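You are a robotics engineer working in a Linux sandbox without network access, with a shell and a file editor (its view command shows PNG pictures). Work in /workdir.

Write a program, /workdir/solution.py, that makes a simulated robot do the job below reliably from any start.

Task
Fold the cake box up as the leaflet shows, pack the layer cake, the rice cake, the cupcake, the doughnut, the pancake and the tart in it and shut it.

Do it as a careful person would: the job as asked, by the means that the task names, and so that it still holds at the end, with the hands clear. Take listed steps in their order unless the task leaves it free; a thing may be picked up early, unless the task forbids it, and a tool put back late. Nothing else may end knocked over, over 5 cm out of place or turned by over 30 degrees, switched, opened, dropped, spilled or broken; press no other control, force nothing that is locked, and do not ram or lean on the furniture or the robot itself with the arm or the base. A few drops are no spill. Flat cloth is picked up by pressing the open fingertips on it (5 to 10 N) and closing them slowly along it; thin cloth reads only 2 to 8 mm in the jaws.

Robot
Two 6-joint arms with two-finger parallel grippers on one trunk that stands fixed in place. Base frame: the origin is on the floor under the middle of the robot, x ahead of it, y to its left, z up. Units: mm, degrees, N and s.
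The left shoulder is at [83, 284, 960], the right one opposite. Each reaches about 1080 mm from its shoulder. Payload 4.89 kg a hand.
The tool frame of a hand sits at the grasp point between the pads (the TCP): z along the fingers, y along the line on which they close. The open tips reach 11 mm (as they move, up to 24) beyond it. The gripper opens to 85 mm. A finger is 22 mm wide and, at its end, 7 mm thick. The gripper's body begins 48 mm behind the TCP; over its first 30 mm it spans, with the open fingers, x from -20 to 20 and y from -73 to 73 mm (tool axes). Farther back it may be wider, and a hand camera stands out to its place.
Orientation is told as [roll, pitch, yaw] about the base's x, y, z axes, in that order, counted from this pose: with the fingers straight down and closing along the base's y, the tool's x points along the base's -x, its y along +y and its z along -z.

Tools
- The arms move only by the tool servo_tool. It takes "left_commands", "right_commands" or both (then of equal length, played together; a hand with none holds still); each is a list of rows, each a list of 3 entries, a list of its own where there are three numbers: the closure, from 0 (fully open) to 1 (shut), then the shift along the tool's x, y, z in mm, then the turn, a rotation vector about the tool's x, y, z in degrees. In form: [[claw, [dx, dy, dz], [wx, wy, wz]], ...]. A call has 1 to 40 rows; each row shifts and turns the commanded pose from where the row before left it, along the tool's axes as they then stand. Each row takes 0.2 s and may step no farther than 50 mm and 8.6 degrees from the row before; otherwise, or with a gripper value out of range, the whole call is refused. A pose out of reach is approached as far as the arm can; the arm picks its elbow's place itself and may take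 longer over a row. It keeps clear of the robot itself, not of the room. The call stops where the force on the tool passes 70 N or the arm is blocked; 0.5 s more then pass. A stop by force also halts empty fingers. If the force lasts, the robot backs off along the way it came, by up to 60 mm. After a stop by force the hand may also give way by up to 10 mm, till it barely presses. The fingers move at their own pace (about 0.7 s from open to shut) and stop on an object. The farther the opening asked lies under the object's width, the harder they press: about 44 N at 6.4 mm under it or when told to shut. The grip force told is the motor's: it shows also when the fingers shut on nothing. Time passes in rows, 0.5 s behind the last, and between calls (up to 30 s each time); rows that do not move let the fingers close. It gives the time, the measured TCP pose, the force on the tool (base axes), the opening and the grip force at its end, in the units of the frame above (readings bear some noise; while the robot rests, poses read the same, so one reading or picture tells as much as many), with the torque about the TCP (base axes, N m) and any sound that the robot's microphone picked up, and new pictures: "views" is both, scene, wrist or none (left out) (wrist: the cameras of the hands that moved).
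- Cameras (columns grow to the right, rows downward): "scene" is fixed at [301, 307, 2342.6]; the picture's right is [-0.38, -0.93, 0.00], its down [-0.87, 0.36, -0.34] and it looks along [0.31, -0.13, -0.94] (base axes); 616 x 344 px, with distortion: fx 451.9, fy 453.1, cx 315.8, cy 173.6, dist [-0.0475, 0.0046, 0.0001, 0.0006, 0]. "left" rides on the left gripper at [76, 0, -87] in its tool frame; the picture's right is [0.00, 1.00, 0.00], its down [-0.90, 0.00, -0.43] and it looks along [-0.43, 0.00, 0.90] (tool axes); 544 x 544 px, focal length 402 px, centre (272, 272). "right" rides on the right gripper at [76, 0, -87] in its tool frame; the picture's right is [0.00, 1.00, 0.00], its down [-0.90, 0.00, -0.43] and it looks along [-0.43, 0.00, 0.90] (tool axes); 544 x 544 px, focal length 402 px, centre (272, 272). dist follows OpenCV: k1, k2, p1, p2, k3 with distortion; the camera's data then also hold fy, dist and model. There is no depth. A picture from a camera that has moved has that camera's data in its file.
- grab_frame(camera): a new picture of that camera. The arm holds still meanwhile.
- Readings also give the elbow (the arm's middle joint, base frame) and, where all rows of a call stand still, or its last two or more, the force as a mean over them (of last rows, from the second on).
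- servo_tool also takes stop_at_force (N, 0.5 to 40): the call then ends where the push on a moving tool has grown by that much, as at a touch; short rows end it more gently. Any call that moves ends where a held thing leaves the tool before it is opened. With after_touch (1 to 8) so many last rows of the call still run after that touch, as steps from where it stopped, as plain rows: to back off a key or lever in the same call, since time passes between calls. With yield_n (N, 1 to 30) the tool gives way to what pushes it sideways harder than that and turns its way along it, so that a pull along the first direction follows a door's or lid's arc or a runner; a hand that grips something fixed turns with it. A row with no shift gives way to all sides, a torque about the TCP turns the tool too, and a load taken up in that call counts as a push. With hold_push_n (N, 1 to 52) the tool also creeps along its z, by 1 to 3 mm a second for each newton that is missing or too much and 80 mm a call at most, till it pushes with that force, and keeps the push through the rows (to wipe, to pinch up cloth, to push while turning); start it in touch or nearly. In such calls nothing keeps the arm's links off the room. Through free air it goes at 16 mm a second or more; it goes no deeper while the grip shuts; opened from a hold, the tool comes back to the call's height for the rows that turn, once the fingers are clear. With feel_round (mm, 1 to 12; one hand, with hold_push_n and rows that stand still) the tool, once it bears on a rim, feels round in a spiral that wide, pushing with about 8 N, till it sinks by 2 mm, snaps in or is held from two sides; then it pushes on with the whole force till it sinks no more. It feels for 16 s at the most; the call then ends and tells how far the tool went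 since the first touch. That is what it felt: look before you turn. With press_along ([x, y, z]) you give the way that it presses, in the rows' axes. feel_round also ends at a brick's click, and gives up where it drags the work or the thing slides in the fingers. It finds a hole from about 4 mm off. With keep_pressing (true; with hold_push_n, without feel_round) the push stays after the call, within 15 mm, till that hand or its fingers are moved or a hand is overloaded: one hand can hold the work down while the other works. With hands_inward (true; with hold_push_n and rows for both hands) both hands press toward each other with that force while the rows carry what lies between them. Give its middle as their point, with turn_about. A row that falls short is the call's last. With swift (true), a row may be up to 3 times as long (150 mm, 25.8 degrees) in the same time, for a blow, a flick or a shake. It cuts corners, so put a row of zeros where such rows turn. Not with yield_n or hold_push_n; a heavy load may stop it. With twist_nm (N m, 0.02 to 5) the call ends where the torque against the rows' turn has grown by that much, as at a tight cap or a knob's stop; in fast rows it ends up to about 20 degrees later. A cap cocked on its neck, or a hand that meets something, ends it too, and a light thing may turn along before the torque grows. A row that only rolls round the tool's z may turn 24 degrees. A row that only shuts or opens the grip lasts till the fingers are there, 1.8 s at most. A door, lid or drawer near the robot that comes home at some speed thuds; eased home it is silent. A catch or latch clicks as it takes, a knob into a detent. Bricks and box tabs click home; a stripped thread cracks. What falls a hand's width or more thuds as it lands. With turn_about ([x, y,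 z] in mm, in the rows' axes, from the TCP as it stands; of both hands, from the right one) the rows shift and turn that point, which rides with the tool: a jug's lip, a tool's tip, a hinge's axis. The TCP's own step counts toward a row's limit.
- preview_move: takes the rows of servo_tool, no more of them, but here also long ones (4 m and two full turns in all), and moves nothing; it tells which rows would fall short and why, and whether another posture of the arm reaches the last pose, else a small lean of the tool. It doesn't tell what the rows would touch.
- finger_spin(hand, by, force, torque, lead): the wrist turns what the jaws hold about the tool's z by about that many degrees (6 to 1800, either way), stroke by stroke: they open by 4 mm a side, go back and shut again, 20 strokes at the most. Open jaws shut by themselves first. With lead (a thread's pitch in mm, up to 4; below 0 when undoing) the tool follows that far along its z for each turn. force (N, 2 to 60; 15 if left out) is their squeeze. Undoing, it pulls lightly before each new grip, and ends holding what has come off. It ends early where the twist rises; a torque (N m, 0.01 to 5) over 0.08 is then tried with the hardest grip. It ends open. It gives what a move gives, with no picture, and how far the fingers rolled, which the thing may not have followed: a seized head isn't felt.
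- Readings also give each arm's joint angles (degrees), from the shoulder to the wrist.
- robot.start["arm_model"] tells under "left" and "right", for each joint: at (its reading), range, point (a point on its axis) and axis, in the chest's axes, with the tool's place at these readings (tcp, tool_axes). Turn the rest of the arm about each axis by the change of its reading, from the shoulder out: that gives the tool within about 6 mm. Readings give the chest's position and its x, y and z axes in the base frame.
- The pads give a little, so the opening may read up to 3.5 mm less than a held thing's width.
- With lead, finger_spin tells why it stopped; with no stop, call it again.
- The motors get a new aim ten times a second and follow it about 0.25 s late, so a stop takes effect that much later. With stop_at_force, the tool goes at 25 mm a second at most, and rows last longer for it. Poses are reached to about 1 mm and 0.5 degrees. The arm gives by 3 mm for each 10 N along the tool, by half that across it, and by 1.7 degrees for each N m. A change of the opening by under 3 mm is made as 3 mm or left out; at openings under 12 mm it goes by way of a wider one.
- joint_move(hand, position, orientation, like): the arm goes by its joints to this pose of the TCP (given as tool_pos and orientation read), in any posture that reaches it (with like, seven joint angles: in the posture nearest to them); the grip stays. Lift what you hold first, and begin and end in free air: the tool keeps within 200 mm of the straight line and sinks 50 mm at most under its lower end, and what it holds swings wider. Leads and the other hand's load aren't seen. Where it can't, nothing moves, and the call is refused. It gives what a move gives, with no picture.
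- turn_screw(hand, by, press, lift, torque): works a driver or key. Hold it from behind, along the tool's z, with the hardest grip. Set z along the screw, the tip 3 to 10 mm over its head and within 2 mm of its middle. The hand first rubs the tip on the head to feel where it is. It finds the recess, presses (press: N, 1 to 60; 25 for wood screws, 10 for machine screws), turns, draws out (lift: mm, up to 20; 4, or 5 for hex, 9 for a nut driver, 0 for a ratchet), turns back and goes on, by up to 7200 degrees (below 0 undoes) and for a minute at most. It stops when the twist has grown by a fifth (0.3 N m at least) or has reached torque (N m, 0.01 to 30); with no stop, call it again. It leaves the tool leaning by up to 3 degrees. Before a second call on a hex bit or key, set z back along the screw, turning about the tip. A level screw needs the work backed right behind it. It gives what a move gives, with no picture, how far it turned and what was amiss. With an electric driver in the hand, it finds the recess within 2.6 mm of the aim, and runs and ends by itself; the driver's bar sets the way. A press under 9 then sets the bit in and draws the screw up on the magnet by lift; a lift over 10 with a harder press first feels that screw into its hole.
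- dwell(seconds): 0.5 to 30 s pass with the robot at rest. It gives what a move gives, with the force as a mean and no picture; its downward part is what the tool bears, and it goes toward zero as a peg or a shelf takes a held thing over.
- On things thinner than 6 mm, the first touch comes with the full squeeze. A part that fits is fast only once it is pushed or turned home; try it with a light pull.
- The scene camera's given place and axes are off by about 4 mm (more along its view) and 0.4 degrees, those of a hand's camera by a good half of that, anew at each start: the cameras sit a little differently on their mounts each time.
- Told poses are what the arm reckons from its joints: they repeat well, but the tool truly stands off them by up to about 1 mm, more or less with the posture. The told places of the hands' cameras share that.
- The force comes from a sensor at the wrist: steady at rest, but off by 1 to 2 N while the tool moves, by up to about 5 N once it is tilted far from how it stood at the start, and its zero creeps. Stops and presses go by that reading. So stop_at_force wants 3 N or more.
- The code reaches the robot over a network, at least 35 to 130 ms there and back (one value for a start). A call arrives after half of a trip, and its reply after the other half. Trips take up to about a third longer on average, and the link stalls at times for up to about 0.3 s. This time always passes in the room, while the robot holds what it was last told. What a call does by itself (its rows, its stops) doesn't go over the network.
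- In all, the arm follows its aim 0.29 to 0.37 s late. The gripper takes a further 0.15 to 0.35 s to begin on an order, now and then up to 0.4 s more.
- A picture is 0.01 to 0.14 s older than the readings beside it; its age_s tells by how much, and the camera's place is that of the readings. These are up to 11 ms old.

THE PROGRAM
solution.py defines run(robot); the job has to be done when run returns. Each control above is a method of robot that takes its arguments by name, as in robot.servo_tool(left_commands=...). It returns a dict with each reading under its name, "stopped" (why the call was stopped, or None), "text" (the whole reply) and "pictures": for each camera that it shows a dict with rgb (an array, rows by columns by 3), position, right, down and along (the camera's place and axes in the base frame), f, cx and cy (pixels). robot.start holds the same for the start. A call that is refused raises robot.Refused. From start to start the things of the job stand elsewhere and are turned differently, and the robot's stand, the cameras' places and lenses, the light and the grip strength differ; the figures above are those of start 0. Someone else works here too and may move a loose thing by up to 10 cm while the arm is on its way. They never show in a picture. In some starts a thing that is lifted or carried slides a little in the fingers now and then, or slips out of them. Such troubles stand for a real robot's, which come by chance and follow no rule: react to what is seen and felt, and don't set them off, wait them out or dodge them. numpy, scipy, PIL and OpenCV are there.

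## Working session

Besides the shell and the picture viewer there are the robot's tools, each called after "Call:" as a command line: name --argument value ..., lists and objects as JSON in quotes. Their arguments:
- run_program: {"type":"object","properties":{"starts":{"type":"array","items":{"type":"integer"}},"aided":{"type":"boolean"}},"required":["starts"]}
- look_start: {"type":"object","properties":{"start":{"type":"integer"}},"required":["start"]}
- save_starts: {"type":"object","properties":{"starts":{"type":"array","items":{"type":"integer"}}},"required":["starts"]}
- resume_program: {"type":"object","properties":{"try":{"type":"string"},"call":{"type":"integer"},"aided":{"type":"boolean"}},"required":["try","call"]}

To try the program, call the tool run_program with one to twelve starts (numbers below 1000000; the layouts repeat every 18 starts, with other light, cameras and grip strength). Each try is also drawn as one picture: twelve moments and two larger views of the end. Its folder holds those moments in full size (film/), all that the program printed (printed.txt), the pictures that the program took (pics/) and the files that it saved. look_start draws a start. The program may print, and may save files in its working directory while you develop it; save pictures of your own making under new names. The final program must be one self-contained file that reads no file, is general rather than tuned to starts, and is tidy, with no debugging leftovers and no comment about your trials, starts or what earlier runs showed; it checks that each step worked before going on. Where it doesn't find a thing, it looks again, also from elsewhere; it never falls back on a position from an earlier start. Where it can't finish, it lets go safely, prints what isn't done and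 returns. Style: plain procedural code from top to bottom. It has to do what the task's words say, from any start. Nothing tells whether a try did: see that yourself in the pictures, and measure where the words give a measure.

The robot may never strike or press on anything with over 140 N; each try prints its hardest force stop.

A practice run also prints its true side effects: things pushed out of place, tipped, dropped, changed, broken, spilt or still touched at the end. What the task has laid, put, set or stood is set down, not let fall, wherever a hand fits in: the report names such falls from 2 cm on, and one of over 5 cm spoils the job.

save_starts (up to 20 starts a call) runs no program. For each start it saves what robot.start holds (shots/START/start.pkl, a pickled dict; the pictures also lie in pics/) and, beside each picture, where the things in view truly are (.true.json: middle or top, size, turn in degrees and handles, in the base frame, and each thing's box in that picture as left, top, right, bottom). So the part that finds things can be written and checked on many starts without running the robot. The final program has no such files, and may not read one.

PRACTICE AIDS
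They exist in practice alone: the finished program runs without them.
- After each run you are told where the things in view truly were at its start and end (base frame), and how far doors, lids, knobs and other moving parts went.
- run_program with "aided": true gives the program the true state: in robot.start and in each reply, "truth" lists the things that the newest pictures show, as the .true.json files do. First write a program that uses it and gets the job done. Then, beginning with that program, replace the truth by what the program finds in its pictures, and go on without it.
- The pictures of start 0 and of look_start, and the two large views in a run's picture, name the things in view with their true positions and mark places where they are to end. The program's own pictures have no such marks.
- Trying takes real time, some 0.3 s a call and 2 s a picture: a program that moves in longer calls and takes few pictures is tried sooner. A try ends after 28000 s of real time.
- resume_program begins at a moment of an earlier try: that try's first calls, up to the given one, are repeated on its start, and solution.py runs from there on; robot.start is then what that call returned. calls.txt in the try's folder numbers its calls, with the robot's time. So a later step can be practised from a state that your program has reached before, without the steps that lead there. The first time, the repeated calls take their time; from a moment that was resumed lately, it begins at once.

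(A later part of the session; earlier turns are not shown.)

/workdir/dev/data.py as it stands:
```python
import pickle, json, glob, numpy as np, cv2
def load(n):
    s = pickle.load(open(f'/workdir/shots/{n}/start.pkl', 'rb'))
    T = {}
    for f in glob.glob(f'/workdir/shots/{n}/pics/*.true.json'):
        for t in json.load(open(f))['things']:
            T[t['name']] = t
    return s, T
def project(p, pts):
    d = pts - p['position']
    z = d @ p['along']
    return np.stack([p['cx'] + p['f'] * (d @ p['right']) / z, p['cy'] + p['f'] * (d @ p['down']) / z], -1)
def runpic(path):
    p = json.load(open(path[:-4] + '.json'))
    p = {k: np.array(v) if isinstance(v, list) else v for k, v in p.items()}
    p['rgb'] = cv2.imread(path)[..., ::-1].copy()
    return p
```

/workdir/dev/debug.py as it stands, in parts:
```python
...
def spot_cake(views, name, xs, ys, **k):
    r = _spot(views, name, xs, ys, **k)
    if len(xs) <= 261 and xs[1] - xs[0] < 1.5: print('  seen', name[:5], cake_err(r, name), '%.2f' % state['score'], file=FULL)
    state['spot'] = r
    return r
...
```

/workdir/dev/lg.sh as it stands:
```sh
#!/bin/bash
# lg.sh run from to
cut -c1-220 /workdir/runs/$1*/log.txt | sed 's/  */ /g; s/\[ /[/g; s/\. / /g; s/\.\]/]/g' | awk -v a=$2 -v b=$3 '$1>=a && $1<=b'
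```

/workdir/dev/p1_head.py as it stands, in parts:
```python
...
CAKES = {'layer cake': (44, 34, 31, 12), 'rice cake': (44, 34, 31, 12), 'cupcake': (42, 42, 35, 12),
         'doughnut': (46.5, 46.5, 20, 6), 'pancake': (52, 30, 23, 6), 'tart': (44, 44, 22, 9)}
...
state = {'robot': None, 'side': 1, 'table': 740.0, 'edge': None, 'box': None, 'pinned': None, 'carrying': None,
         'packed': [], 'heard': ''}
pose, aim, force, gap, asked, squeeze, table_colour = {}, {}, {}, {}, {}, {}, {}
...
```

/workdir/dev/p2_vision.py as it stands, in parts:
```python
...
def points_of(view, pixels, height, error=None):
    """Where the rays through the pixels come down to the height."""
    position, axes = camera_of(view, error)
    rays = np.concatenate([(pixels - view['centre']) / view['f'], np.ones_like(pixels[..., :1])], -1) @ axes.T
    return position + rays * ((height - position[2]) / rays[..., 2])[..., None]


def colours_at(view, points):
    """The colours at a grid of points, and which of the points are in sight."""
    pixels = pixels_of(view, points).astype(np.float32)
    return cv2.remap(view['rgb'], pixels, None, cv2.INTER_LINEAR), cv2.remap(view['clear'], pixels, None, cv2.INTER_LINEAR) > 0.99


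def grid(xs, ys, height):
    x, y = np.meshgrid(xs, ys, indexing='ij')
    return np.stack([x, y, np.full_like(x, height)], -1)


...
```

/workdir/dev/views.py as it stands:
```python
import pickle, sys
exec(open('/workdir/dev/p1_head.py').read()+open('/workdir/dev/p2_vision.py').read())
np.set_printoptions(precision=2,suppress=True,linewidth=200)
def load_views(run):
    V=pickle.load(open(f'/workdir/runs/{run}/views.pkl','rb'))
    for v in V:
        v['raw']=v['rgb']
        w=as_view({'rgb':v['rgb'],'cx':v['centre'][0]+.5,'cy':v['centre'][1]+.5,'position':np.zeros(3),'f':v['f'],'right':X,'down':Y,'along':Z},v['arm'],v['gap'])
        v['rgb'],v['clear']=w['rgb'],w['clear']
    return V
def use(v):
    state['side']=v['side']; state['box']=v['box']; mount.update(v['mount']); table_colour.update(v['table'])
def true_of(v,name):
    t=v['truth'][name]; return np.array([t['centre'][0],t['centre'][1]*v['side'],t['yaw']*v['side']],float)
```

View /tmp/a.png

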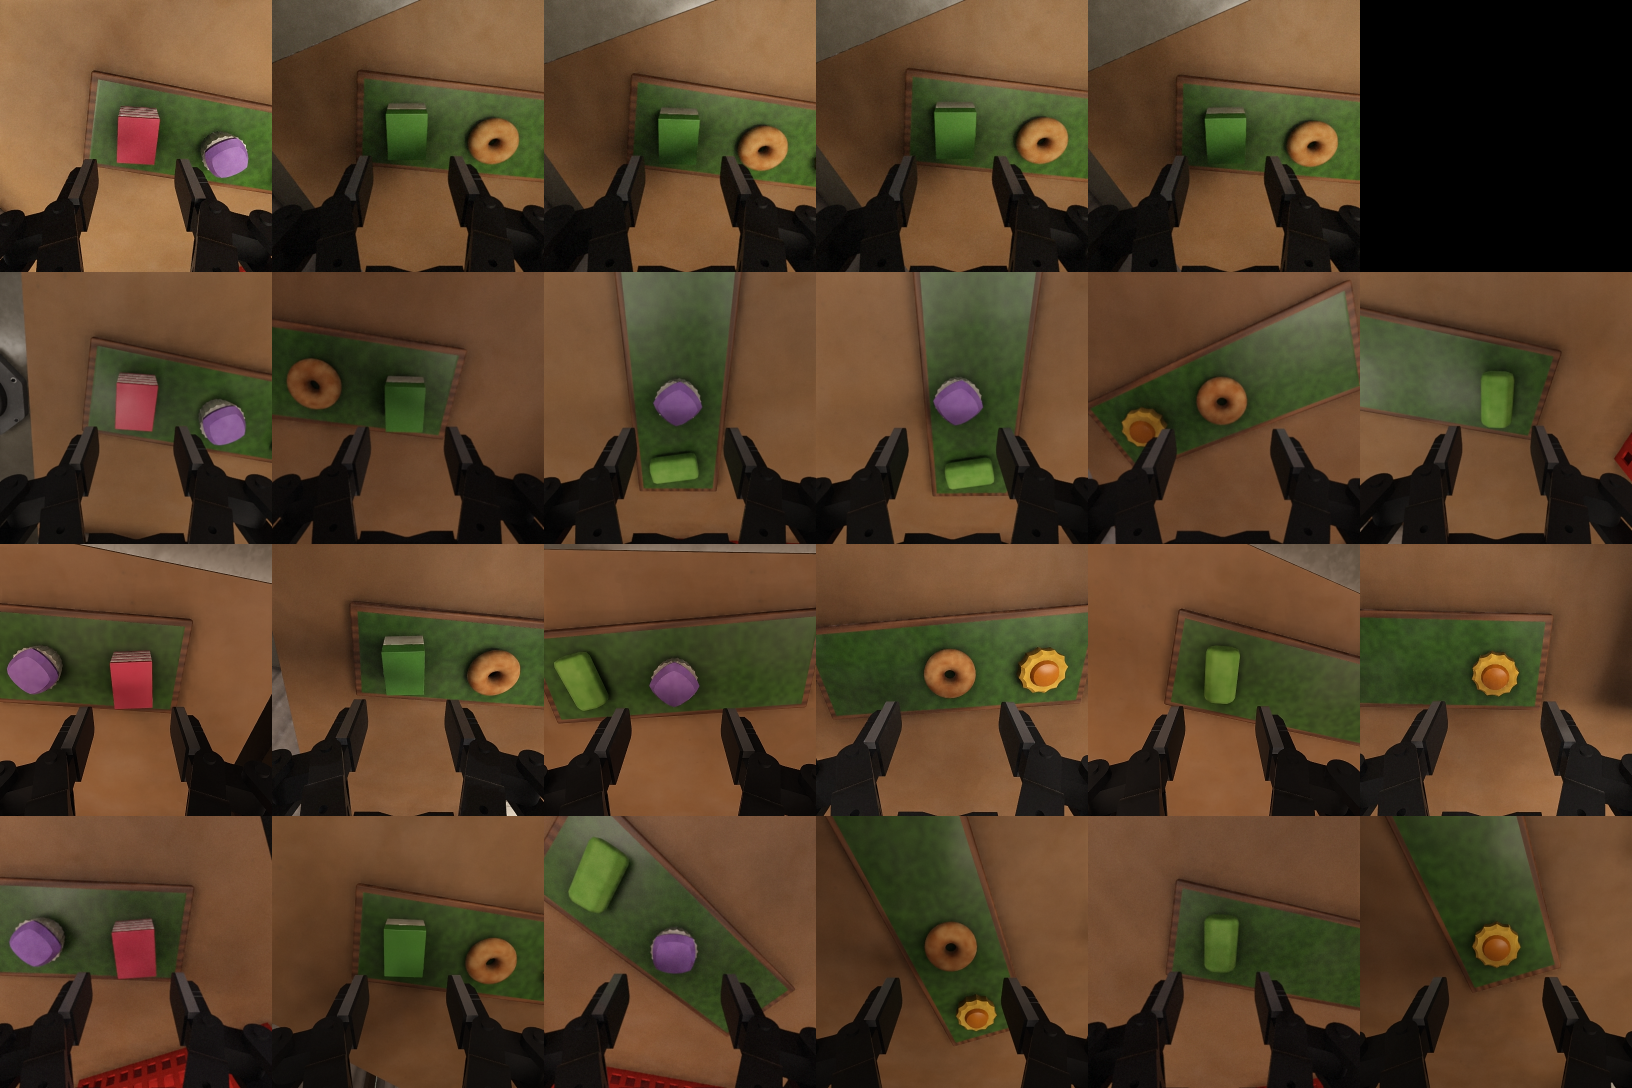

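```bash
cd /workdir && cat > /tmp/t1.py <<'E'
exec(open('/workdir/dev/views.py').read())
for s in (2,6):
    ref=load_views(f'049_start{s}')[-1]
    V=load_views(f'050_start{s}')
    for v in V:
        if not 980<v['position'][2]<1040 or v['gap']>70: continue
        v['mount'],v['table']=ref['mount'],ref['table']
        use(v)
        tip=v['position'][:2]
        name=min(CAKES,key=lambda n: np.linalg.norm(true_of(v,n)[:2]-points_of(v,np.array([272.,330]),760)[:2]) if n in v['truth'] else 1e9)
        c=true_of(v,name)
        r=spot_cake([v],name,c[0]+np.arange(-60,61.),c[1]+np.arange(-60,61.))
        print(s,name[:5],'%.2f'%state['score'],None if r is None else (r[:2]-c[:2],round((r[2]-c[2]+90)%180-90)))
E
python3 /tmp/t1.py
```

```text
2 layer 0.97 (array([ 0., -1.]), 1)
2 layer 0.96 (array([ 1., -2.]), -1)
2 layer 0.96 (array([ 1., -1.]), 0)
2 layer 0.89 (array([1., 0.]), 1)
2 rice  0.94 (array([0., 1.]), -1)
2 rice  0.88 (array([0., 1.]), 0)
2 rice  0.90 (array([0., 0.]), -2)
2 rice  0.90 (array([0., 1.]), -1)
2 cupca 0.92 (array([ 1., -2.]), 46)
2 cupca 0.92 (array([ 1., -1.]), 46)
2 cupca 0.92 (array([ 1., -2.]), 46)
2 cupca 0.92 (array([ 1., -2.]), 46)
2 dough 0.94 (array([-1.,  1.]), 32)
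2 dough 0.93 (array([0., 1.]), 29)
2 dough 0.95 (array([0., 1.]), 27)
2 dough 0.93 (array([0., 1.]), 24)
2 panca 0.95 (array([ 1., -2.]), 1)
2 panca 0.92 (array([ 1., -2.]), -1)
2 panca 0.93 (array([ 2., -1.]), 0)
2 panca 0.92 (array([ 1., -1.]), 1)
2 tart 0.88 (array([0., 0.]), 17)
2 tart 0.88 (array([0., 1.]), 17)
2 tart 0.87 (array([-1.,  0.]), 17)
2 tart 0.87 (array([0., 0.]), 18)
6 layer 0.55 None
6 layer 0.56 (array([ 0., -2.]), -1)
6 layer 0.65 (array([ 1., -1.]), 0)
6 layer 0.59 (array([ 0., -2.]), -2)
6 rice  0.96 (array([-1.,  1.]), 0)
6 rice  0.96 (array([-1.,  2.]), 1)
6 rice  0.95 (array([0., 1.]), -1)
6 rice  0.96 (array([-1.,  2.]), 0)
6 cupca 0.92 (array([0., 1.]), -83)
6 cupca 0.92 (array([0., 1.]), -83)
6 cupca 0.92 (array([0., 1.]), -83)
6 cupca 0.92 (array([-1.,  1.]), -83)
6 dough 0.95 (array([-1.,  2.]), -15)
6 dough 0.96 (array([-1.,  1.]), -17)
6 dough 0.95 (array([-2.,  1.]), -19)
6 dough 0.94 (array([-1.,  1.]), -20)
6 panca 0.93 (array([ 0., -3.]), 1)
6 panca 0.93 (array([ 0., -2.]), -1)
6 panca 0.93 (array([ 0., -3.]), 0)
6 panca 0.82 (array([ 1., -3.]), -2)
6 tart 0.89 (array([-2.,  2.]), -30)
6 tart 0.88 (array([-1.,  0.]), -30)
6 tart 0.88 (array([-1.,  1.]), -30)
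6 tart 0.88 (array([-1.,  1.]), -27)
```

```bash
cd /workdir && cat > /tmp/t1.py <<'E'
exec(open('/workdir/dev/views.py').read())
tiles=[]
for s in (6,):
    ref=load_views(f'049_start{s}')[-1]
    V=load_views(f'050_start{s}')
    for v in V:
        if not 980<v['position'][2]<1040 or v['gap']>70: continue
        v['mount'],v['table']=ref['mount'],ref['table']
        use(v)
        name=min(CAKES,key=lambda n: np.linalg.norm(true_of(v,n)[:2]-points_of(v,np.array([272.,330]),760)[:2]) if n in v['truth'] else 1e9)
        if name!='layer cake': continue
        c=true_of(v,name)
        g=grid(c[0]+np.arange(-12,13.),c[1]+np.arange(-12,13.),781)
        col=colours_at(v,g)[0].reshape(-1,3)
        logs=np.log((col+4)/(table_colour[v['arm']]+4))
        t=np.c_[logs[:,0]-logs[:,1],logs[:,2]-logs[:,1],logs[:,1]]
        print(np.percentile(t,[5,50,95],axis=0).T, np.median(col,0), table_colour[v['arm']])
        tiles.append(v['raw'])
cv2.imwrite('/tmp/a.png',np.hstack(tiles[:2])[...,::-1])
E
python3 /tmp/t1.py; cat dev/t_set.py
```

```text
[[ 0.21  0.29  0.39]
 [ 0.47  0.49  0.52]
 [-0.02  0.1   0.2 ]] [190.09  98.82 105.13] [127.27  88.95  56.37]
[[ 0.23  0.31  0.41]
 [ 0.48  0.5   0.52]
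 [-0.06  0.06  0.16]] [186.6   95.14 101.9 ] [127.27  88.95  56.37]
[[ 0.23  0.32  0.42]
 [ 0.47  0.5   0.53]
 [-0.12  0.    0.11]] [177.76  89.4   95.87] [127.27  88.95  56.37]
[[ 0.23  0.32  0.42]
 [ 0.48  0.5   0.53]
 [-0.07  0.06  0.17]] [188.64  94.81 101.75] [127.27  88.95  56.37]
# builds a set of views with truth
import sys,glob; sys.path.insert(0,'/workdir/dev')
exec(open('/workdir/dev/views.py').read())
from data import load
import warnings; warnings.simplefilter('ignore')
def all_views(runs=('046_start0','046_start1','047_start0'),shots=range(38)):
    for n in shots:
        s,T=load(n); state['side']=1
        for k in mount: mount[k]=np.zeros(6)
        state['box']=np.array([*T['cake box']['centre'][:2],T['cake box']['yaw']],float)
        views=[as_view(s['pictures'][k],k,85) for k in ('left','right')]
        learn_table_colour(views)
        for v in views:
            if np.isfinite(table_colour[v['arm']]).all():
                v.update(truth=T,side=1,box=state['box'],mount=dict(mount),table=dict(table_colour),by=['shot'],tag='s%d'%n); yield v
    for run in runs:
        for i,v in enumerate(load_views(run)):
            if v['table'] and ('pack_cakes' in v['by'] or 'pack_cake' in v['by'] or 'map_boards' in v['by']):
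                v['tag']='%s:%d'%(run[:3]+run[-2:],i); yield v
def visible(v,name):
    if name not in v['truth']: return False
    c=true_of(v,name); z=v['truth'][name]['centre'][2]
    return colours_at(v,grid(c[0]+np.arange(-25,26,5.),c[1]+np.arange(-20,21,5.),z+5))[1].all()
```

View /tmp/a.png

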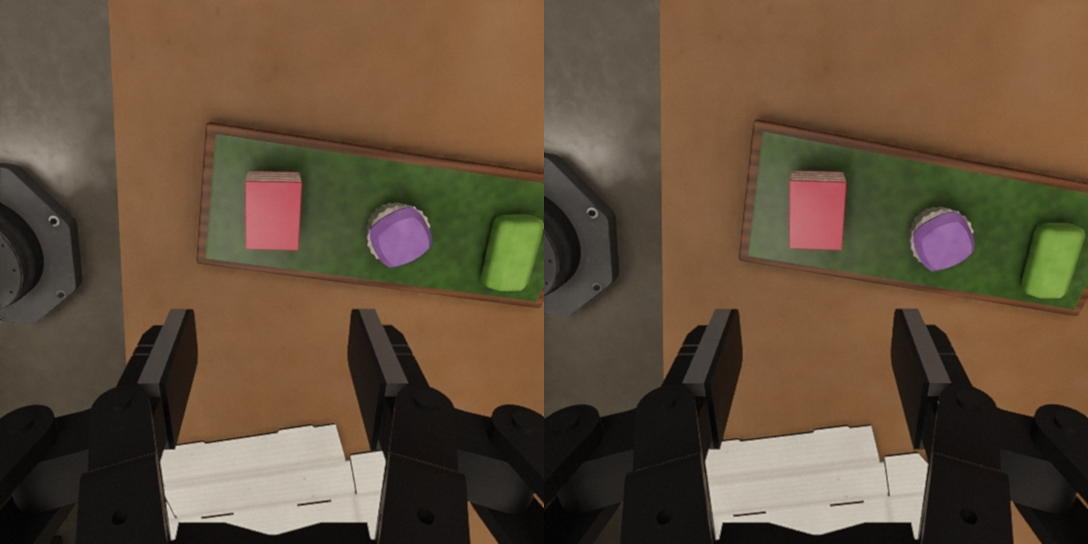

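```bash
cd /workdir && cat > /tmp/t2.py <<'E'
import json
names=set()
for i in range(18):
    T={}
    for c in ['scene','left','right']:
        for t in json.load(open(f'/workdir/shots/{i}/pics/000_{c}.true.json'))['things']: T.setdefault(t['name'],t)
    s=1 if abs(T['cake box']['yaw'])<90 else -1
    o=[(n[:5],t['centre'][0],s*t['centre'][1],round((s*t.get('yaw',0)+90)%180-90)) for n,t in T.items() if not n.startswith('cake box')]
    print(i,*sorted(o))
E
python3 /tmp/t2.py | cut -c1-260; python3 dev/lay.py >/dev/null
```

```text
0 ('cupca', 831.0, 561.0, -37) ('dough', 833.0, -290.0, -64) ('layer', 879.0, 631.0, -25) ('leaf ', 831.0, 561.0, -32) ('panca', 782.0, 491.0, -22) ('rice ', 758.0, -331.0, -52) ('tart', 908.0, -250.0, -49)
1 ('cupca', 792.0, -461.0, -53) ('dough', 882.0, 307.0, 85) ('layer', 862.0, -413.0, -65) ('leaf ', 792.0, -461.0, -58) ('panca', 722.0, -510.0, -68) ('rice ', 798.0, 318.0, 73) ('tart', 967.0, 296.0, 70)
2 ('cupca', 868.0, -490.0, 46) ('dough', 788.0, 353.0, 32) ('layer', 810.0, -428.0, 34) ('leaf ', 788.0, 353.0, 27) ('panca', 927.0, -552.0, 31) ('rice ', 746.0, 427.0, 20) ('tart', 829.0, 278.0, 17)
3 ('cupca', 828.0, -376.0, -39) ('dough', 918.0, 502.0, -29) ('layer', 772.0, -440.0, -51) ('panca', 885.0, -312.0, -54) ('rice ', 963.0, 575.0, -41) ('tart', 874.0, 430.0, -44)
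4 ('cupca', 807.0, -494.0, -35) ('dough', 831.0, 433.0, 5) ('layer', 756.0, -562.0, -47) ('panca', 858.0, -426.0, -50) ('rice ', 827.0, 518.0, -7) ('tart', 834.0, 348.0, -10)
5 ('cupca', 809.0, 318.0, 61) ('dough', 890.0, -446.0, 82) ('layer', 885.0, 280.0, 73) ('leaf ', 890.0, -446.0, 87) ('panca', 733.0, 357.0, 76) ('rice ', 805.0, -437.0, -86) ('tart', 975.0, -455.0, -83)
6 ('cupca', 796.0, -407.0, -83) ('dough', 781.0, 455.0, -15) ('layer', 711.0, -414.0, 85) ('leaf ', 796.0, -407.0, -88) ('panca', 881.0, -401.0, 82) ('rice ', 755.0, 373.0, -27) ('tart', 807.0, 536.0, -30)
7 ('cupca', 755.0, -407.0, 1) ('dough', 864.0, 457.0, 35) ('layer', 757.0, -322.0, -11) ('leaf ', 755.0, -407.0, -4) ('panca', 752.0, -493.0, -14) ('rice ', 911.0, 385.0, 23) ('tart', 818.0, 528.0, 20)
8 ('cupca', 803.0, -430.0, 0) ('dough', 876.0, 417.0, 0) ('layer', 799.0, -515.0, -12) ('leaf ', 876.0, 417.0, -5) ('panca', 807.0, -345.0, -15) ('rice ', 879.0, 502.0, -12) ('tart', 873.0, 332.0, -15)
9 ('cupca', 851.0, -443.0, 66) ('dough', 804.0, 424.0, 43) ('layer', 928.0, -481.0, 54) ('panca', 775.0, -405.0, 51) ('rice ', 860.0, 359.0, 31) ('tart', 748.0, 488.0, 28)
10 ('cupca', 878.0, 502.0, 55) ('dough', 859.0, -287.0, 84) ('layer', 949.0, 456.0, 67) ('panca', 806.0, 548.0, 70) ('rice ', 774.0, -281.0, -84) ('tart', 943.0, -293.0, -81)
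11 ('cupca', 819.0, 342.0, 54) ('dough', 786.0, -483.0, 10) ('layer', 748.0, 389.0, 66) ('leaf ', 819.0, 342.0, 59) ('panca', 889.0, 294.0, 69) ('rice ', 804.0, -566.0, 22) ('tart', 768.0, -400.0, 25)
12 ('cupca', 864.0, -330.0, -88) ('dough', 820.0, 536.0, -61) ('layer', 779.0, -330.0, 80) ('panca', 950.0, -330.0, 77) ('rice ', 744.0, 498.0, -73) ('tart', 897.0, 573.0, -76)
13 ('cupca', 768.0, -367.0, -26) ('dough', 959.0, 566.0, 72) ('layer', 727.0, -442.0, -38) ('leaf ', 768.0, -367.0, -31) ('panca', 808.0, -292.0, -41) ('rice ', 1038.0, 536.0, 60) ('tart', 879.0, 596.0, 57)
14 ('cupca', 807.0, -483.0, 43) ('dough', 867.0, 372.0, 29) ('layer', 751.0, -419.0, 31) ('leaf ', 807.0, -483.0, 38) ('panca', 862.0, -548.0, 28) ('rice ', 829.0, 448.0, 17) ('tart', 905.0, 295.0, 14)
15 ('cupca', 788.0, -451.0, 86) ('dough', 785.0, 401.0, -35) ('layer', 873.0, -461.0, 74) ('leaf ', 785.0, 401.0, -40) ('panca', 703.0, -442.0, 71) ('rice ', 837.0, 469.0, -47) ('tart', 733.0, 334.0, -50)
16 ('cupca', 899.0, 492.0, -20) ('dough', 907.0, -397.0, -24) ('layer', 873.0, 411.0, -8) ('panca', 925.0, 573.0, -5) ('rice ', 876.0, -476.0, -12) ('tart', 938.0, -318.0, -9)
17 ('cupca', 813.0, -508.0, 54) ('dough', 869.0, 452.0, -1) ('layer', 880.0, -560.0, 42) ('panca', 746.0, -455.0, 39) ('rice ', 865.0, 367.0, -13) ('tart', 874.0, 537.0, -16)
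```

View /tmp/a.png

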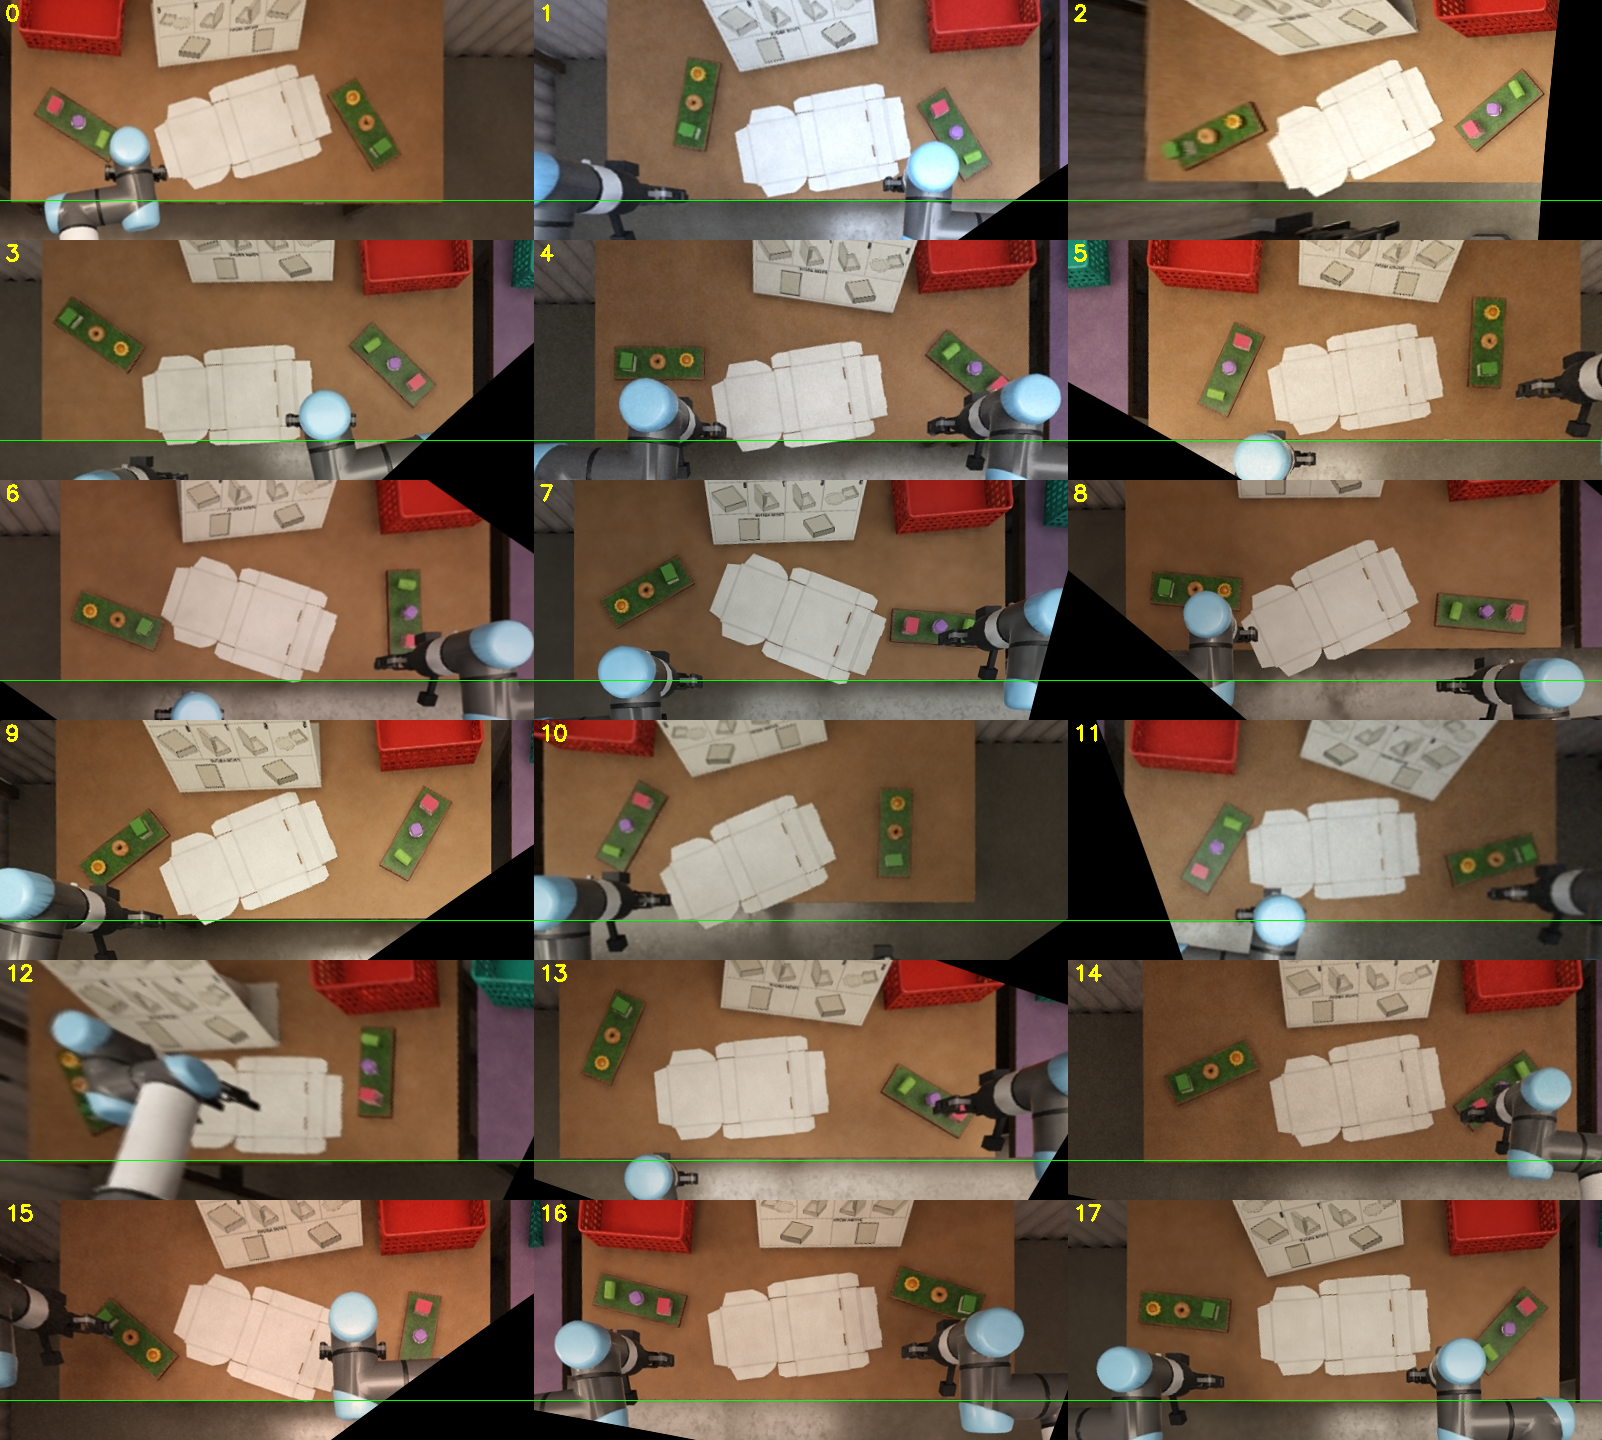

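```bash
cd /workdir && cat > /tmp/t3.py <<'E'
import pickle,numpy as np,glob
names=['layer cake','rice cake','cupcake','doughnut','pancake','tart','cake box']
for f in sorted(glob.glob('/workdir/runs/04[4-9]*/views.pkl')):
    V=pickle.load(open(f,'rb')); last={}
    for i,v in enumerate(V):
        for n in names[:6]:
            t=v['truth'].get(n)
            if not t: continue
            c=np.array(t['centre'],float)
            if n in last and np.linalg.norm(c-last[n][0])>4 and np.linalg.norm(c[:2]-last[n][0][:2])<110 and abs(c[2]-last[n][0][2])<12:
                print(f.split('/')[3],n,last[n][0],'->',c,'view',i,v['by'][-2:],'cam',v['position'].round(),'prev',V[i-1]['by'][-2:],V[i-1]['position'].round())
            last[n]=(c,i)
E
python3 /tmp/t3.py; grep -n "" runs/047_start0/printed.txt | head -30 | cut -c1-200
```

```text
047_start0 pancake [782. 491. 761.] -> [799. 514. 761.] view 15 ['pack_cakes', 'pack_cake'] cam [634. -18. 931.] prev ['pack_cake', 'pick'] [752. 547. 932.]
049_start6 pancake [750.  76. 831.] -> [757. 116. 831.] view 74 ['holding', 'holding'] cam [ 681. -117.  937.] prev ['holding', 'holding'] [675. -82. 937.]
049_start8 layer cake [752. 109. 758.] -> [752.  99. 758.] view 75 ['shut_lid', 'lid_is_shut'] cam [ 726. -177. 1080.] prev ['locate', 'look_over_box'] [ 714.  134. 1131.]
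049_start8 rice cake [862.  43. 758.] -> [862.  34. 758.] view 75 ['shut_lid', 'lid_is_shut'] cam [ 726. -177. 1080.] prev ['locate', 'look_over_box'] [ 714.  134. 1131.]
049_start8 cupcake [801. 104. 760.] -> [801.  95. 760.] view 75 ['shut_lid', 'lid_is_shut'] cam [ 726. -177. 1080.] prev ['locate', 'look_over_box'] [ 714.  134. 1131.]
049_start8 doughnut [807.  40. 753.] -> [807.  30. 753.] view 75 ['shut_lid', 'lid_is_shut'] cam [ 726. -177. 1080.] prev ['locate', 'look_over_box'] [ 714.  134. 1131.]
049_start8 pancake [852. 109. 754.] -> [852. 100. 754.] view 75 ['shut_lid', 'lid_is_shut'] cam [ 726. -177. 1080.] prev ['locate', 'look_over_box'] [ 714.  134. 1131.]
049_start8 tart [753.  47. 754.] -> [753.  38. 754.] view 75 ['shut_lid', 'lid_is_shut'] cam [ 726. -177. 1080.] prev ['locate', 'look_over_box'] [ 714.  134. 1131.]
049_start8 layer cake [752.  99. 758.] -> [752. 122. 758.] view 79 ['shut_lid', 'lid_is_shut'] cam [ 725. -168. 1080.] prev ['locate', 'look_over_box'] [ 714.  134. 1131.]
049_start8 rice cake [862.  34. 758.] -> [865.  64. 758.] view 79 ['shut_lid', 'lid_is_shut'] cam [ 725. -168. 1080.] prev ['locate', 'look_over_box'] [ 714.  134. 1131.]
049_start8 cupcake [801.  95. 760.] -> [802. 119. 760.] view 79 ['shut_lid', 'lid_is_shut'] cam [ 725. -168. 1080.] prev ['locate', 'look_over_box'] [ 714.  134. 1131.]
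049_start8 doughnut [807.  30. 753.] -> [807.  53. 753.] view 79 ['shut_lid', 'lid_is_shut'] cam [ 725. -168. 1080.] prev ['locate', 'look_over_box'] [ 714.  134. 1131.]
049_start8 pancake [852. 100. 754.] -> [853. 123. 754.] view 79 ['shut_lid', 'lid_is_shut'] cam [ 725. -168. 1080.] prev ['locate', 'look_over_box'] [ 714.  134. 1131.]
049_start8 tart [753.  38. 754.] -> [749.  72. 754.] view 79 ['shut_lid', 'lid_is_shut'] cam [ 725. -168. 1080.] prev ['locate', 'look_over_box'] [ 714.  134. 1131.]
049_start8 layer cake [752. 122. 758.] -> [753.  97. 758.] view 83 ['shut_lid', 'lid_is_shut'] cam [ 724. -176. 1081.] prev ['locate', 'look_over_box'] [ 715.  142. 1130.]
049_start8 rice cake [865.  64. 758.] -> [866.  39. 758.] view 83 ['shut_lid', 'lid_is_shut'] cam [ 724. -176. 1081.] prev ['locate', 'look_over_box'] [ 715.  142. 1130.]
049_start8 cupcake [802. 119. 760.] -> [802.  94. 760.] view 83 ['shut_lid', 'lid_is_shut'] cam [ 724. -176. 1081.] prev ['locate', 'look_over_box'] [ 715.  142. 1130.]
049_start8 doughnut [807.  53. 753.] -> [808.  28. 753.] view 83 ['shut_lid', 'lid_is_shut'] cam [ 724. -176. 1081.] prev ['locate', 'look_over_box'] [ 715.  142. 1130.]
049_start8 pancake [853. 123. 754.] -> [853.  99. 754.] view 83 ['shut_lid', 'lid_is_shut'] cam [ 724. -176. 1081.] prev ['locate', 'look_over_box'] [ 715.  142. 1130.]
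049_start8 tart [749.  72. 754.] -> [749.  47. 754.] view 83 ['shut_lid', 'lid_is_shut'] cam [ 724. -176. 1081.] prev ['locate', 'look_over_box'] [ 715.  142. 1130.]
1:STUCK the pancake would not go into the box ['pack_cakes', 'pack_cake'] fw=89 lfe=90 llw=100 lf=48 rlw=99 wt=92 [ -48.  -322.2  389. ] [-43.1 438.3 388.4]
```

```bash
cd /workdir && cat runs/047_start0/trace.txt | cut -c1-170 | head -40; dev/lg.sh 047_start0 222 262 | cut -c1-150
```

```text
locate #210 tray [706.3 -57.3   0.4] err[ 0.3 -0.3  0.4] 0.61 fw=89 iw=87 lfe=90 llw=100 lf=48 rlw=99 wt=92
  seen layer [877.2 633.  156. ] err[-1.8  2. ] yaw1 0.91
pick #220 layer cake L (array([53., 35., 15.]), np.float64(21.7)) gap31.7 sq0.9
locate #231 tray [706.8 -57.2   0.4] err[ 0.8 -0.2  0.4] 0.56 
  seen layer [760.5 -20.8   0. ] err[0.5 1.2] yaw0 0.93
pack_cake #231 layer cake true(array([ 0.5, -0.2, 18. ]), 0, -180.0)
  seen rice  [ 760.2 -331.   129. ] err[2.2 0. ] yaw1 0.93
pick #239 rice cake F (array([-53., -31.,  15.]), np.float64(21.8)) gap33.1 sq0.5
locate #249 tray [706.3 -57.1   0.4] err[ 0.3 -0.1  0.4] 0.69 
  seen rice  [653.6 -88.4   0. ] err[ 1.6 -0.4] yaw0 0.89
pack_cake #249 rice cake true(array([-1.6,  0.4, 18. ]), 0, 0.0)
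  seen cupca [826.2 562.    0. ] err[-4.8  1. ] yaw37 0.80
pick #261 cupcake L (array([ 4. , 38.5, 15. ]), np.float64(21.8)) gap38.2 sq1.2
locate #271 tray [706.2 -57.1   0.4] err[ 0.2 -0.1  0.4] 0.70 
  seen cupca [713.9 -19.5   0. ] err[ 0.9 -0.5] yaw45 0.92
pack_cake #271 cupcake true(array([ 3.1, -0.5, 20. ]), 0, 135.0)
  seen dough [ 834.2 -290.     0. ] err[1.2 0. ] yaw64 0.84
pick #281 doughnut F (array([  0. , -24.5,   9. ]), np.float64(15.9)) gap44.3 sq0.8
locate #291 tray [706.3 -57.    0.4] err[-0.7  0.   0.4] 0.69 
  seen dough [705.5 -80.5   0. ] err[1.5 1.5] yaw71 0.81
pack_cake #291 doughnut true(array([-2.5, -0.5, 13. ]), 0, -71.0)
  seen panca None 0.45
pick #294 pancake L None gap45.7 sq0.1
locate #299 tray [706.2 -57.3   0.4] err[-0.8 -0.3  0.4] 0.68 
  seen panca None 0.45
  seen panca None 0.45
pick #302 pancake L None gap45.7 sq0.0
locate #307 tray [706.4 -57.2   0.4] err[-0.6 -0.2  0.4] 0.58 
  seen panca None 0.45
  seen panca None 0.45
pick #313 pancake L None gap45.7 sq0.0
locate #318 tray [706.  -57.2   0.4] err[-1.  -0.2  0.4] 0.66 
  seen panca None 0.45
  seen panca None 0.45
pick #324 pancake L None gap45.7 sq0.1
locate #329 tray [705.9 -56.7   0.4] err[-1.1  0.3  0.4] 0.66 
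  seen panca None 0.45
  seen panca None 0.45
pick #335 pancake L None gap45.7 sq0.0
locate #340 tray [706.3 -57.    0.4] err[-0.7  0.   0.4] 0.63 
222 526.0 holding/wait [706 -57 0] F[-14.7 -329.9 292.5][1 -0.1 -0.2] g85/0.0 L[51.8 35.1 85.1][0.1 0.2 -0.3] g32/1.0 bw=37 fw=89 iw=87 rbe=94 rfe=90 
223 529.6 set_down/touch [706 -57 0] F[-14.7 -329.9 292.5][0.2 0.2 0 ] g85/0.1 L[52.1 35.2 29.3][-0 -0.2 0.3] g32/0.6 bw=37 fw=89 iw=87 lbe=97 rbe=94 
224 532.9 set_down/touch [706 -57 0] F[-14.7 -329.9 292.5][0.1 -0 -0.1] g85/0.0 L[51.9 35.3 14.6][-0.1 0.2 1.4] g32/0.9 bw=37 fw=89 iw=87 lbe=97 rbe=9
225 535.2 pack_cake/set_down [706 -57 0] F[-14.7 -329.9 292.5][0.4 -0.2 0 ] g85/0.0 L[51.9 35.3 15.4][0 0.1 1.4] g40/0.0 bw=37 fw=89 iw=87 lbe=97 rbe=
226 537.6 pack_cake/set_down [706 -57 0] F[-14.7 -329.9 292.5][0.3 -0 0.1] g85/0.0 L[51.7 35.6 84.8][-0.1 0.8 -0.5] g50/0.1 bw=37 fw=89 iw=87 rbe=94 r
228 540.0 pack_cake/travel [706 -57 0] F[-14.6 -329.8 292.5][0.6 0.3 -0.3] g85/0.1 L[-17.9 130.5 291.9][-0.4 0.1 0.3] g85/0.0 bw=37 lbe=97 llw=100 ls=
229 542.4 locate/look_over_ [706 -57 0] F[-13.8 -49.4 293 ][-0.1 0 0.5] g85/0.0 L[-15.8 210.6 291.7][0.4 -0.4 0.2] g85/0.0 fw=89 iw=87 lfe=90 llw=100 
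232 544.5 pack_cakes/pack_cake [706 -57 0] F[-14.1 -49.8 293.1][0.5 0.7 -0.1] g85/0.1 L[-16.2 330.4 292.3][-0.3 0 -0.1] g85/0.1 fw=89 iw=87 lfe=90 llw
233 547.4 pick/travel [706 -57 0] F[51.6 -275.9 84.3][0.2 0.1 0.1] g50/0.1 L[-16 329.9 292.2][-0.2 -0.2 -0.6] g85/0.1 fw=89 iw=87 lfe=90 lf=48 rfe=90 
235 548.9 pack_cake/pick [706 -57 0] F[52.1 -274.2 54.5][0.9 1 -0.1] g50/0.0 L[-16.3 330.1 292.4][-0.3 -0.1 -0.1] g85/0.1 fw=89 iw=87 lfe=90 lf=48 rfe
236 553.0 pick/touch [706 -57 0] F[52.4 -274 9.8][0 0.9 0.6] g50/0.0 L[-16.2 330.1 292.2][-0.6 -0.2 0.1] g85/0.0 fw=89 iw=87 lfe=90 lf=48 rfe=90 wt=92
237 554.6 pack_cake/pick [706 -57 0] F[50.9 -274.6 21.8][0.6 0.5 -0.1] g38/0.2 L[-16.2 330 292.2][-0.7 -0.1 0 ] g85/0.0 fw=89 iw=87 lfe=90 lf=48 rfe=9
238 556.5 pack_cake/pick [706 -57 0] F[50.9 -274.5 21.2][0.4 0.6 -0.6] g34/1.4 L[-16.2 330.1 292.2][-0.5 -0.3 0.1] g85/0.0 fw=89 iw=87 lfe=90 lf=48 rf
239 558.4 pack_cake/pick [706 -57 0] F[51.1 -274.5 84.3][0.2 0.3 -0.5] g33/0.5 L[-16.2 330.1 292.2][-0.5 -0.4 0.3] g85/0.1 fw=89 iw=87 lfe=90 lf=48 rf
240 561.0 set_down/travel [706 -57 0] F[-53.7 -31 84.8][0.2 -0.1 -1.1] g34/0.8 L[-16.3 330.3 292.2][-0.2 0 0.2] g85/0.0 bw=37 fw=89 iw=87 lbe=97 lfe=9
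241 564.5 set_down/touch [706 -57 0] F[-53.3 -30.9 29.2][0.2 0.2 0 ] g33/0.6 L[-16.2 330.1 292.2][-0.1 -0.1 -0.2] g85/0.0 bw=37 fw=89 iw=87 lbe=97 lfe
242 567.3 set_down/touch [706 -57 0] F[-53.2 -31 19.7][0.2 0.3 -0.8] g34/1.1 L[-16.2 330.1 292.2][-0.2 0.1 0 ] g85/0.0 bw=37 fw=89 iw=87 lbe=97 lfe=90
243 569.4 pack_cake/set_down [706 -57 0] F[-53.2 -31 20.5][0.3 0.1 -0.2] g41/0.0 L[-16.2 330.1 292.2][-0.2 -0.1 0.1] g85/0.1 bw=37 fw=89 iw=87 lbe=97 
244 571.6 pack_cake/set_down [706 -57 0] F[-53.4 -31 85.6][0.7 0.3 -0.5] g51/0.1 L[-16.2 330.1 292.2][-0.1 -0.2 -0.1] g85/0.1 bw=37 fw=89 iw=87 lbe=97
246 574.0 pack_cake/travel [706 -57 0] F[-16.3 -130.9 291.7][0.3 0.5 -0.4] g85/0.1 L[-16.2 330.1 292.2][0.2 -0.4 0.1] g85/0.1 fw=89 iw=87 lfe=90 llw=1
247 575.7 locate/look_over_ [706 -57 0] F[-15.7 -50 291.6][0.3 0.3 0 ] g85/0.1 L[-15.8 210.1 291.8][0.4 0.8 0.5] g85/0.2 fw=89 iw=87 lfe=90 llw=100 lf
250 578.4 pack_cakes/pack_cake [706 -57 0] F[-16.3 -331 292.1][0.8 0.5 -0.1] g85/0.0 L[-15.4 209.8 292.2][0.9 0.8 0.1] g85/0.0 bw=37 lbe=97 llw=100 lf
251 582.5 pick/travel [706 -57 0] F[-16.2 -330.4 292 ][0.9 0.3 -0.3] g85/0.0 L[124.8 616.8 86.4][-0.3 -0.1 0 ] g59/0.1 fw=89 iw=87 lfe=90 rfe=90 wt=92
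253 583.8 pack_cake/pick [706 -57 0] F[-16.2 -330.4 292 ][0.6 -0.2 -0.1] g85/0.1 L[124.4 617.9 54.8][0.1 -0.1 0.3] g59/0.0 fw=89 iw=87 lfe=90 rfe=90 w
254 587.9 pick/touch [706 -57 0] F[-16.2 -330.4 292 ][0.5 -0 0.1] g85/0.2 L[123.9 617.8 9.8][0.4 -0.1 2.1] g59/0.1 fw=89 iw=87 lfe=90 rfe=90 wt=92
255 590.1 pack_cake/pick [706 -57 0] F[-16.2 -330.4 292 ][0.9 -0 -0.1] g85/0.1 L[123.8 618 21.7][0.7 0.1 0.2] g46/0.0 fw=89 iw=87 lfe=90 rfe=90 wt=92
256 592.0 pack_cake/pick [706 -57 0] F[-16.2 -330.4 292 ][0.5 0.2 -0.3] g85/0.0 L[124.1 618.6 21.6][0 0.7 0.6] g42/0.1 fw=89 iw=87 lfe=90 rfe=90 wt=92
257 593.7 pack_cake/pick [706 -57 0] F[-16.2 -330.3 292 ][0.5 -0 0.1] g85/0.1 L[124.1 618.6 22.3][0.2 0.8 0.6] g46/0.1 fw=89 iw=87 lfe=90 rfe=90 wt=92
258 595.9 pack_cake/pick [706 -57 0] F[-16.2 -330.4 292 ][0.5 -0 -0.1] g85/0.1 L[124.1 618.6 21.6][0 0.8 0.7] g41/0.1 fw=89 iw=87 lfe=90 rfe=90 wt=92
259 597.4 pack_cake/pick [706 -57 0] F[-16.2 -330.4 292 ][0.2 0.1 -0.1] g85/0.0 L[124.1 618.6 22.2][-0.1 0.6 0.7] g44/0.1 fw=89 iw=87 lfe=90 rfe=90 wt
260 599.3 pack_cake/pick [706 -57 0] F[-16.2 -330.4 292 ][0.6 -0 -0.1] g85/0.0 L[124.1 618.6 21.9][0 0.7 1.5] g38/1.4 fw=89 iw=87 lfe=90 rfe=90 wt=92
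261 601.2 pack_cake/pick [706 -57 0] F[-16.2 -330.3 292 ][0.6 -0.1 0 ] g85/0.1 L[124.2 618.7 84.6][-0.6 -0.3 0.2] g38/1.2 fw=89 iw=87 lfe=90 rfe=90 wt
262 607.0 set_down/travel [706 -57 0] F[-16.2 -330.3 292 ][0.7 -0.1 0.4] g85/0.1 L[0.8 38.7 84.5][0.1 0.5 0.1] g38/1.6 bw=37 fw=89 iw=87 lbe=97 ls=90 
```

```bash
cd /workdir && cat runs/049_start13/trace.txt | cut -c1-300; cat runs/049_start13/log.txt | cut -c1-200; cat runs/049_start13/calls.txt | cut -c1-200; python3 - <<'E'
import pickle
s=pickle.load(open('/workdir/shots/13/start.pkl','rb'))
print({k:v for k,v in s.items() if k not in('pictures','arm_model','text','truth')})
for j in s['arm_model']['left']['joints'] if 'joints' in s['arm_model']['left'] else [s['arm_model']['left']]: print(j)
E
```

```text
   ! left hand out of reach, approached as far as the arm can: row 6 (row 6: joint 3 at its end (1 is at the shoulder); short by 4.0 mm and 4.0 degrees)
   ! left hand out of reach, approached as far as the arm can: row 6 (row 6: joint 3 at its end (1 is at the shoulder); short by 8.0 mm and 0.0 degrees)
withdraw #13 
4 4.2 find_blank/take_stock [810. 118.   5.] F[-197.  -263.2  389.1][ 0.6 -0.1  0. ] g85.2/0.1 L[-167.    55.4  388.9][-0.4 -0.4 -0.7] g85.2/0.1 
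5 7.2 calibrate/look_over_ [810. 118.   5.] F[ -0.3 -88.7 231.9][0.4 0.2 0.6] g85.2/0.1 L[ -0.5 211.8 231.1][-0.1 -0.2  0.2] g85.2/0.1 
8 12.4 calibrate/look_over_ [810. 118.   5.] F[ -0.  -91.7 232.3][0.7 0.4 0.3] g85.2/0.0 L[ -0.4 209.2 231.7][-0.5 -0.2 -0.6] g85.2/0.1 
11 14.5 calibrate/look_over_ [810. 118.   5.] F[ -9.5 -91.2 261. ][ 0.2 -0.5  0. ] g85.2/0.1 L[ -8.4 209.8 264.5][ 0.1 -0.1 -0.4] g85.2/0.0 
12 16.4 <module>/withdraw [810. 118.   5.] F[-11.2 -91.8 268.4][ 0.5 -0.2 -0.2] g85.2/0.0 L[ -8.6 209.6 264.6][ 0.3 -0.2 -0.1] g85.2/0.0 
13 19.5 <module>/withdraw [810. 118.   5.] F[-11.  -91.8 268.3][ 0.5 -0.1 -0.2] g85.2/0.0 L[ -8.6 209.7 364.5][-0.  -0.5 -0.6] g85.2/0.2 
1 2.5 s servo_tool
2 2.6 s grab_frame
3 2.6 s grab_frame
4 4.2 s dwell
5 7.2 s servo_tool
6 7.2 s grab_frame
7 7.3 s grab_frame
8 12.4 s servo_tool
9 12.5 s grab_frame
10 12.5 s grab_frame
11 14.5 s servo_tool
12 16.4 s servo_tool
13 19.5 s servo_tool
{'stopped': None, 'clock': 0.0, 'left_tool_pos': [680.0, 256.9, 1057.7], 'left_orientation': [0.0, 0.0, 0.0], 'left_wrist_force': [0.0, 0.0, 0.0], 'left_moment': [0.0, 0.0, 0.0], 'left_opening': 85.2, 'left_gripper_force': 0.2, 'left_joint angles': [2.6, 19.2, 0.0, 79.8, 99.0, 90.0, 2.6], 'left_elbow': [199.2, 407.0, 1361.0], 'right_tool_pos': [534.4, -379.5, 979.4], 'right_orientation': [0.0, 0.1, 0.1], 'right_wrist_force': [0.0, 0.0, 0.0], 'right_moment': [0.0, 0.0, 0.0], 'right_opening': 85.2, 'right_gripper_force': 0.1, 'right_joint angles': [-11.5, 0.1, 0.0, 114.5, 114.6, 90.0, -11.6], 'right_elbow': [61.9, -413.0, 1385.2], 'chest position': [-0.0, -0.1, 960.0], 'chest axes': [[1.0, 0.0, 0.0], [0.0, 1.0, 0.0], [0.0, 0.0, 1.0]]}
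{'at': [2.65, 19.22, 0.0, 79.81, 99.04, 89.99, 2.63], 'range': [[-170.0, 170.0], [-95.0, 112.0], [0.0, 0.0], [2.0, 164.0], [-66.0, 273.0], [-170.0, 170.0], [-175.0, 175.0]], 'point': [[60.0, 420.0, 0.0], [53.6, 282.1, 0.0], [53.6, 282.1, 0.0], [199.5, 406.5, 401.3], [586.2, 388.7, 339.8], [580.3, 261.8, 339.8], [680.2, 257.2, 239.8]], 'axis': [[0.0, 0.0, -1.0], [0.0462, 0.9989, 0.0], [0.0, 0.0, 0.0], [0.0462, 0.9989, 0.0], [-0.0462, -0.9989, 0.0], [0.9989, -0.0462, 0.0001], [-0.0001, 0.0002, 1.0]], 'slides': [False, False, False, False, False, False, False], 'tcp': [680.2, 257.2, 97.7], 'tool_axes': [[-1.0, 0.0004, -0.0001], [0.0004, 1.0, -0.0002], [0.0001, -0.0002, -1.0]]}
```

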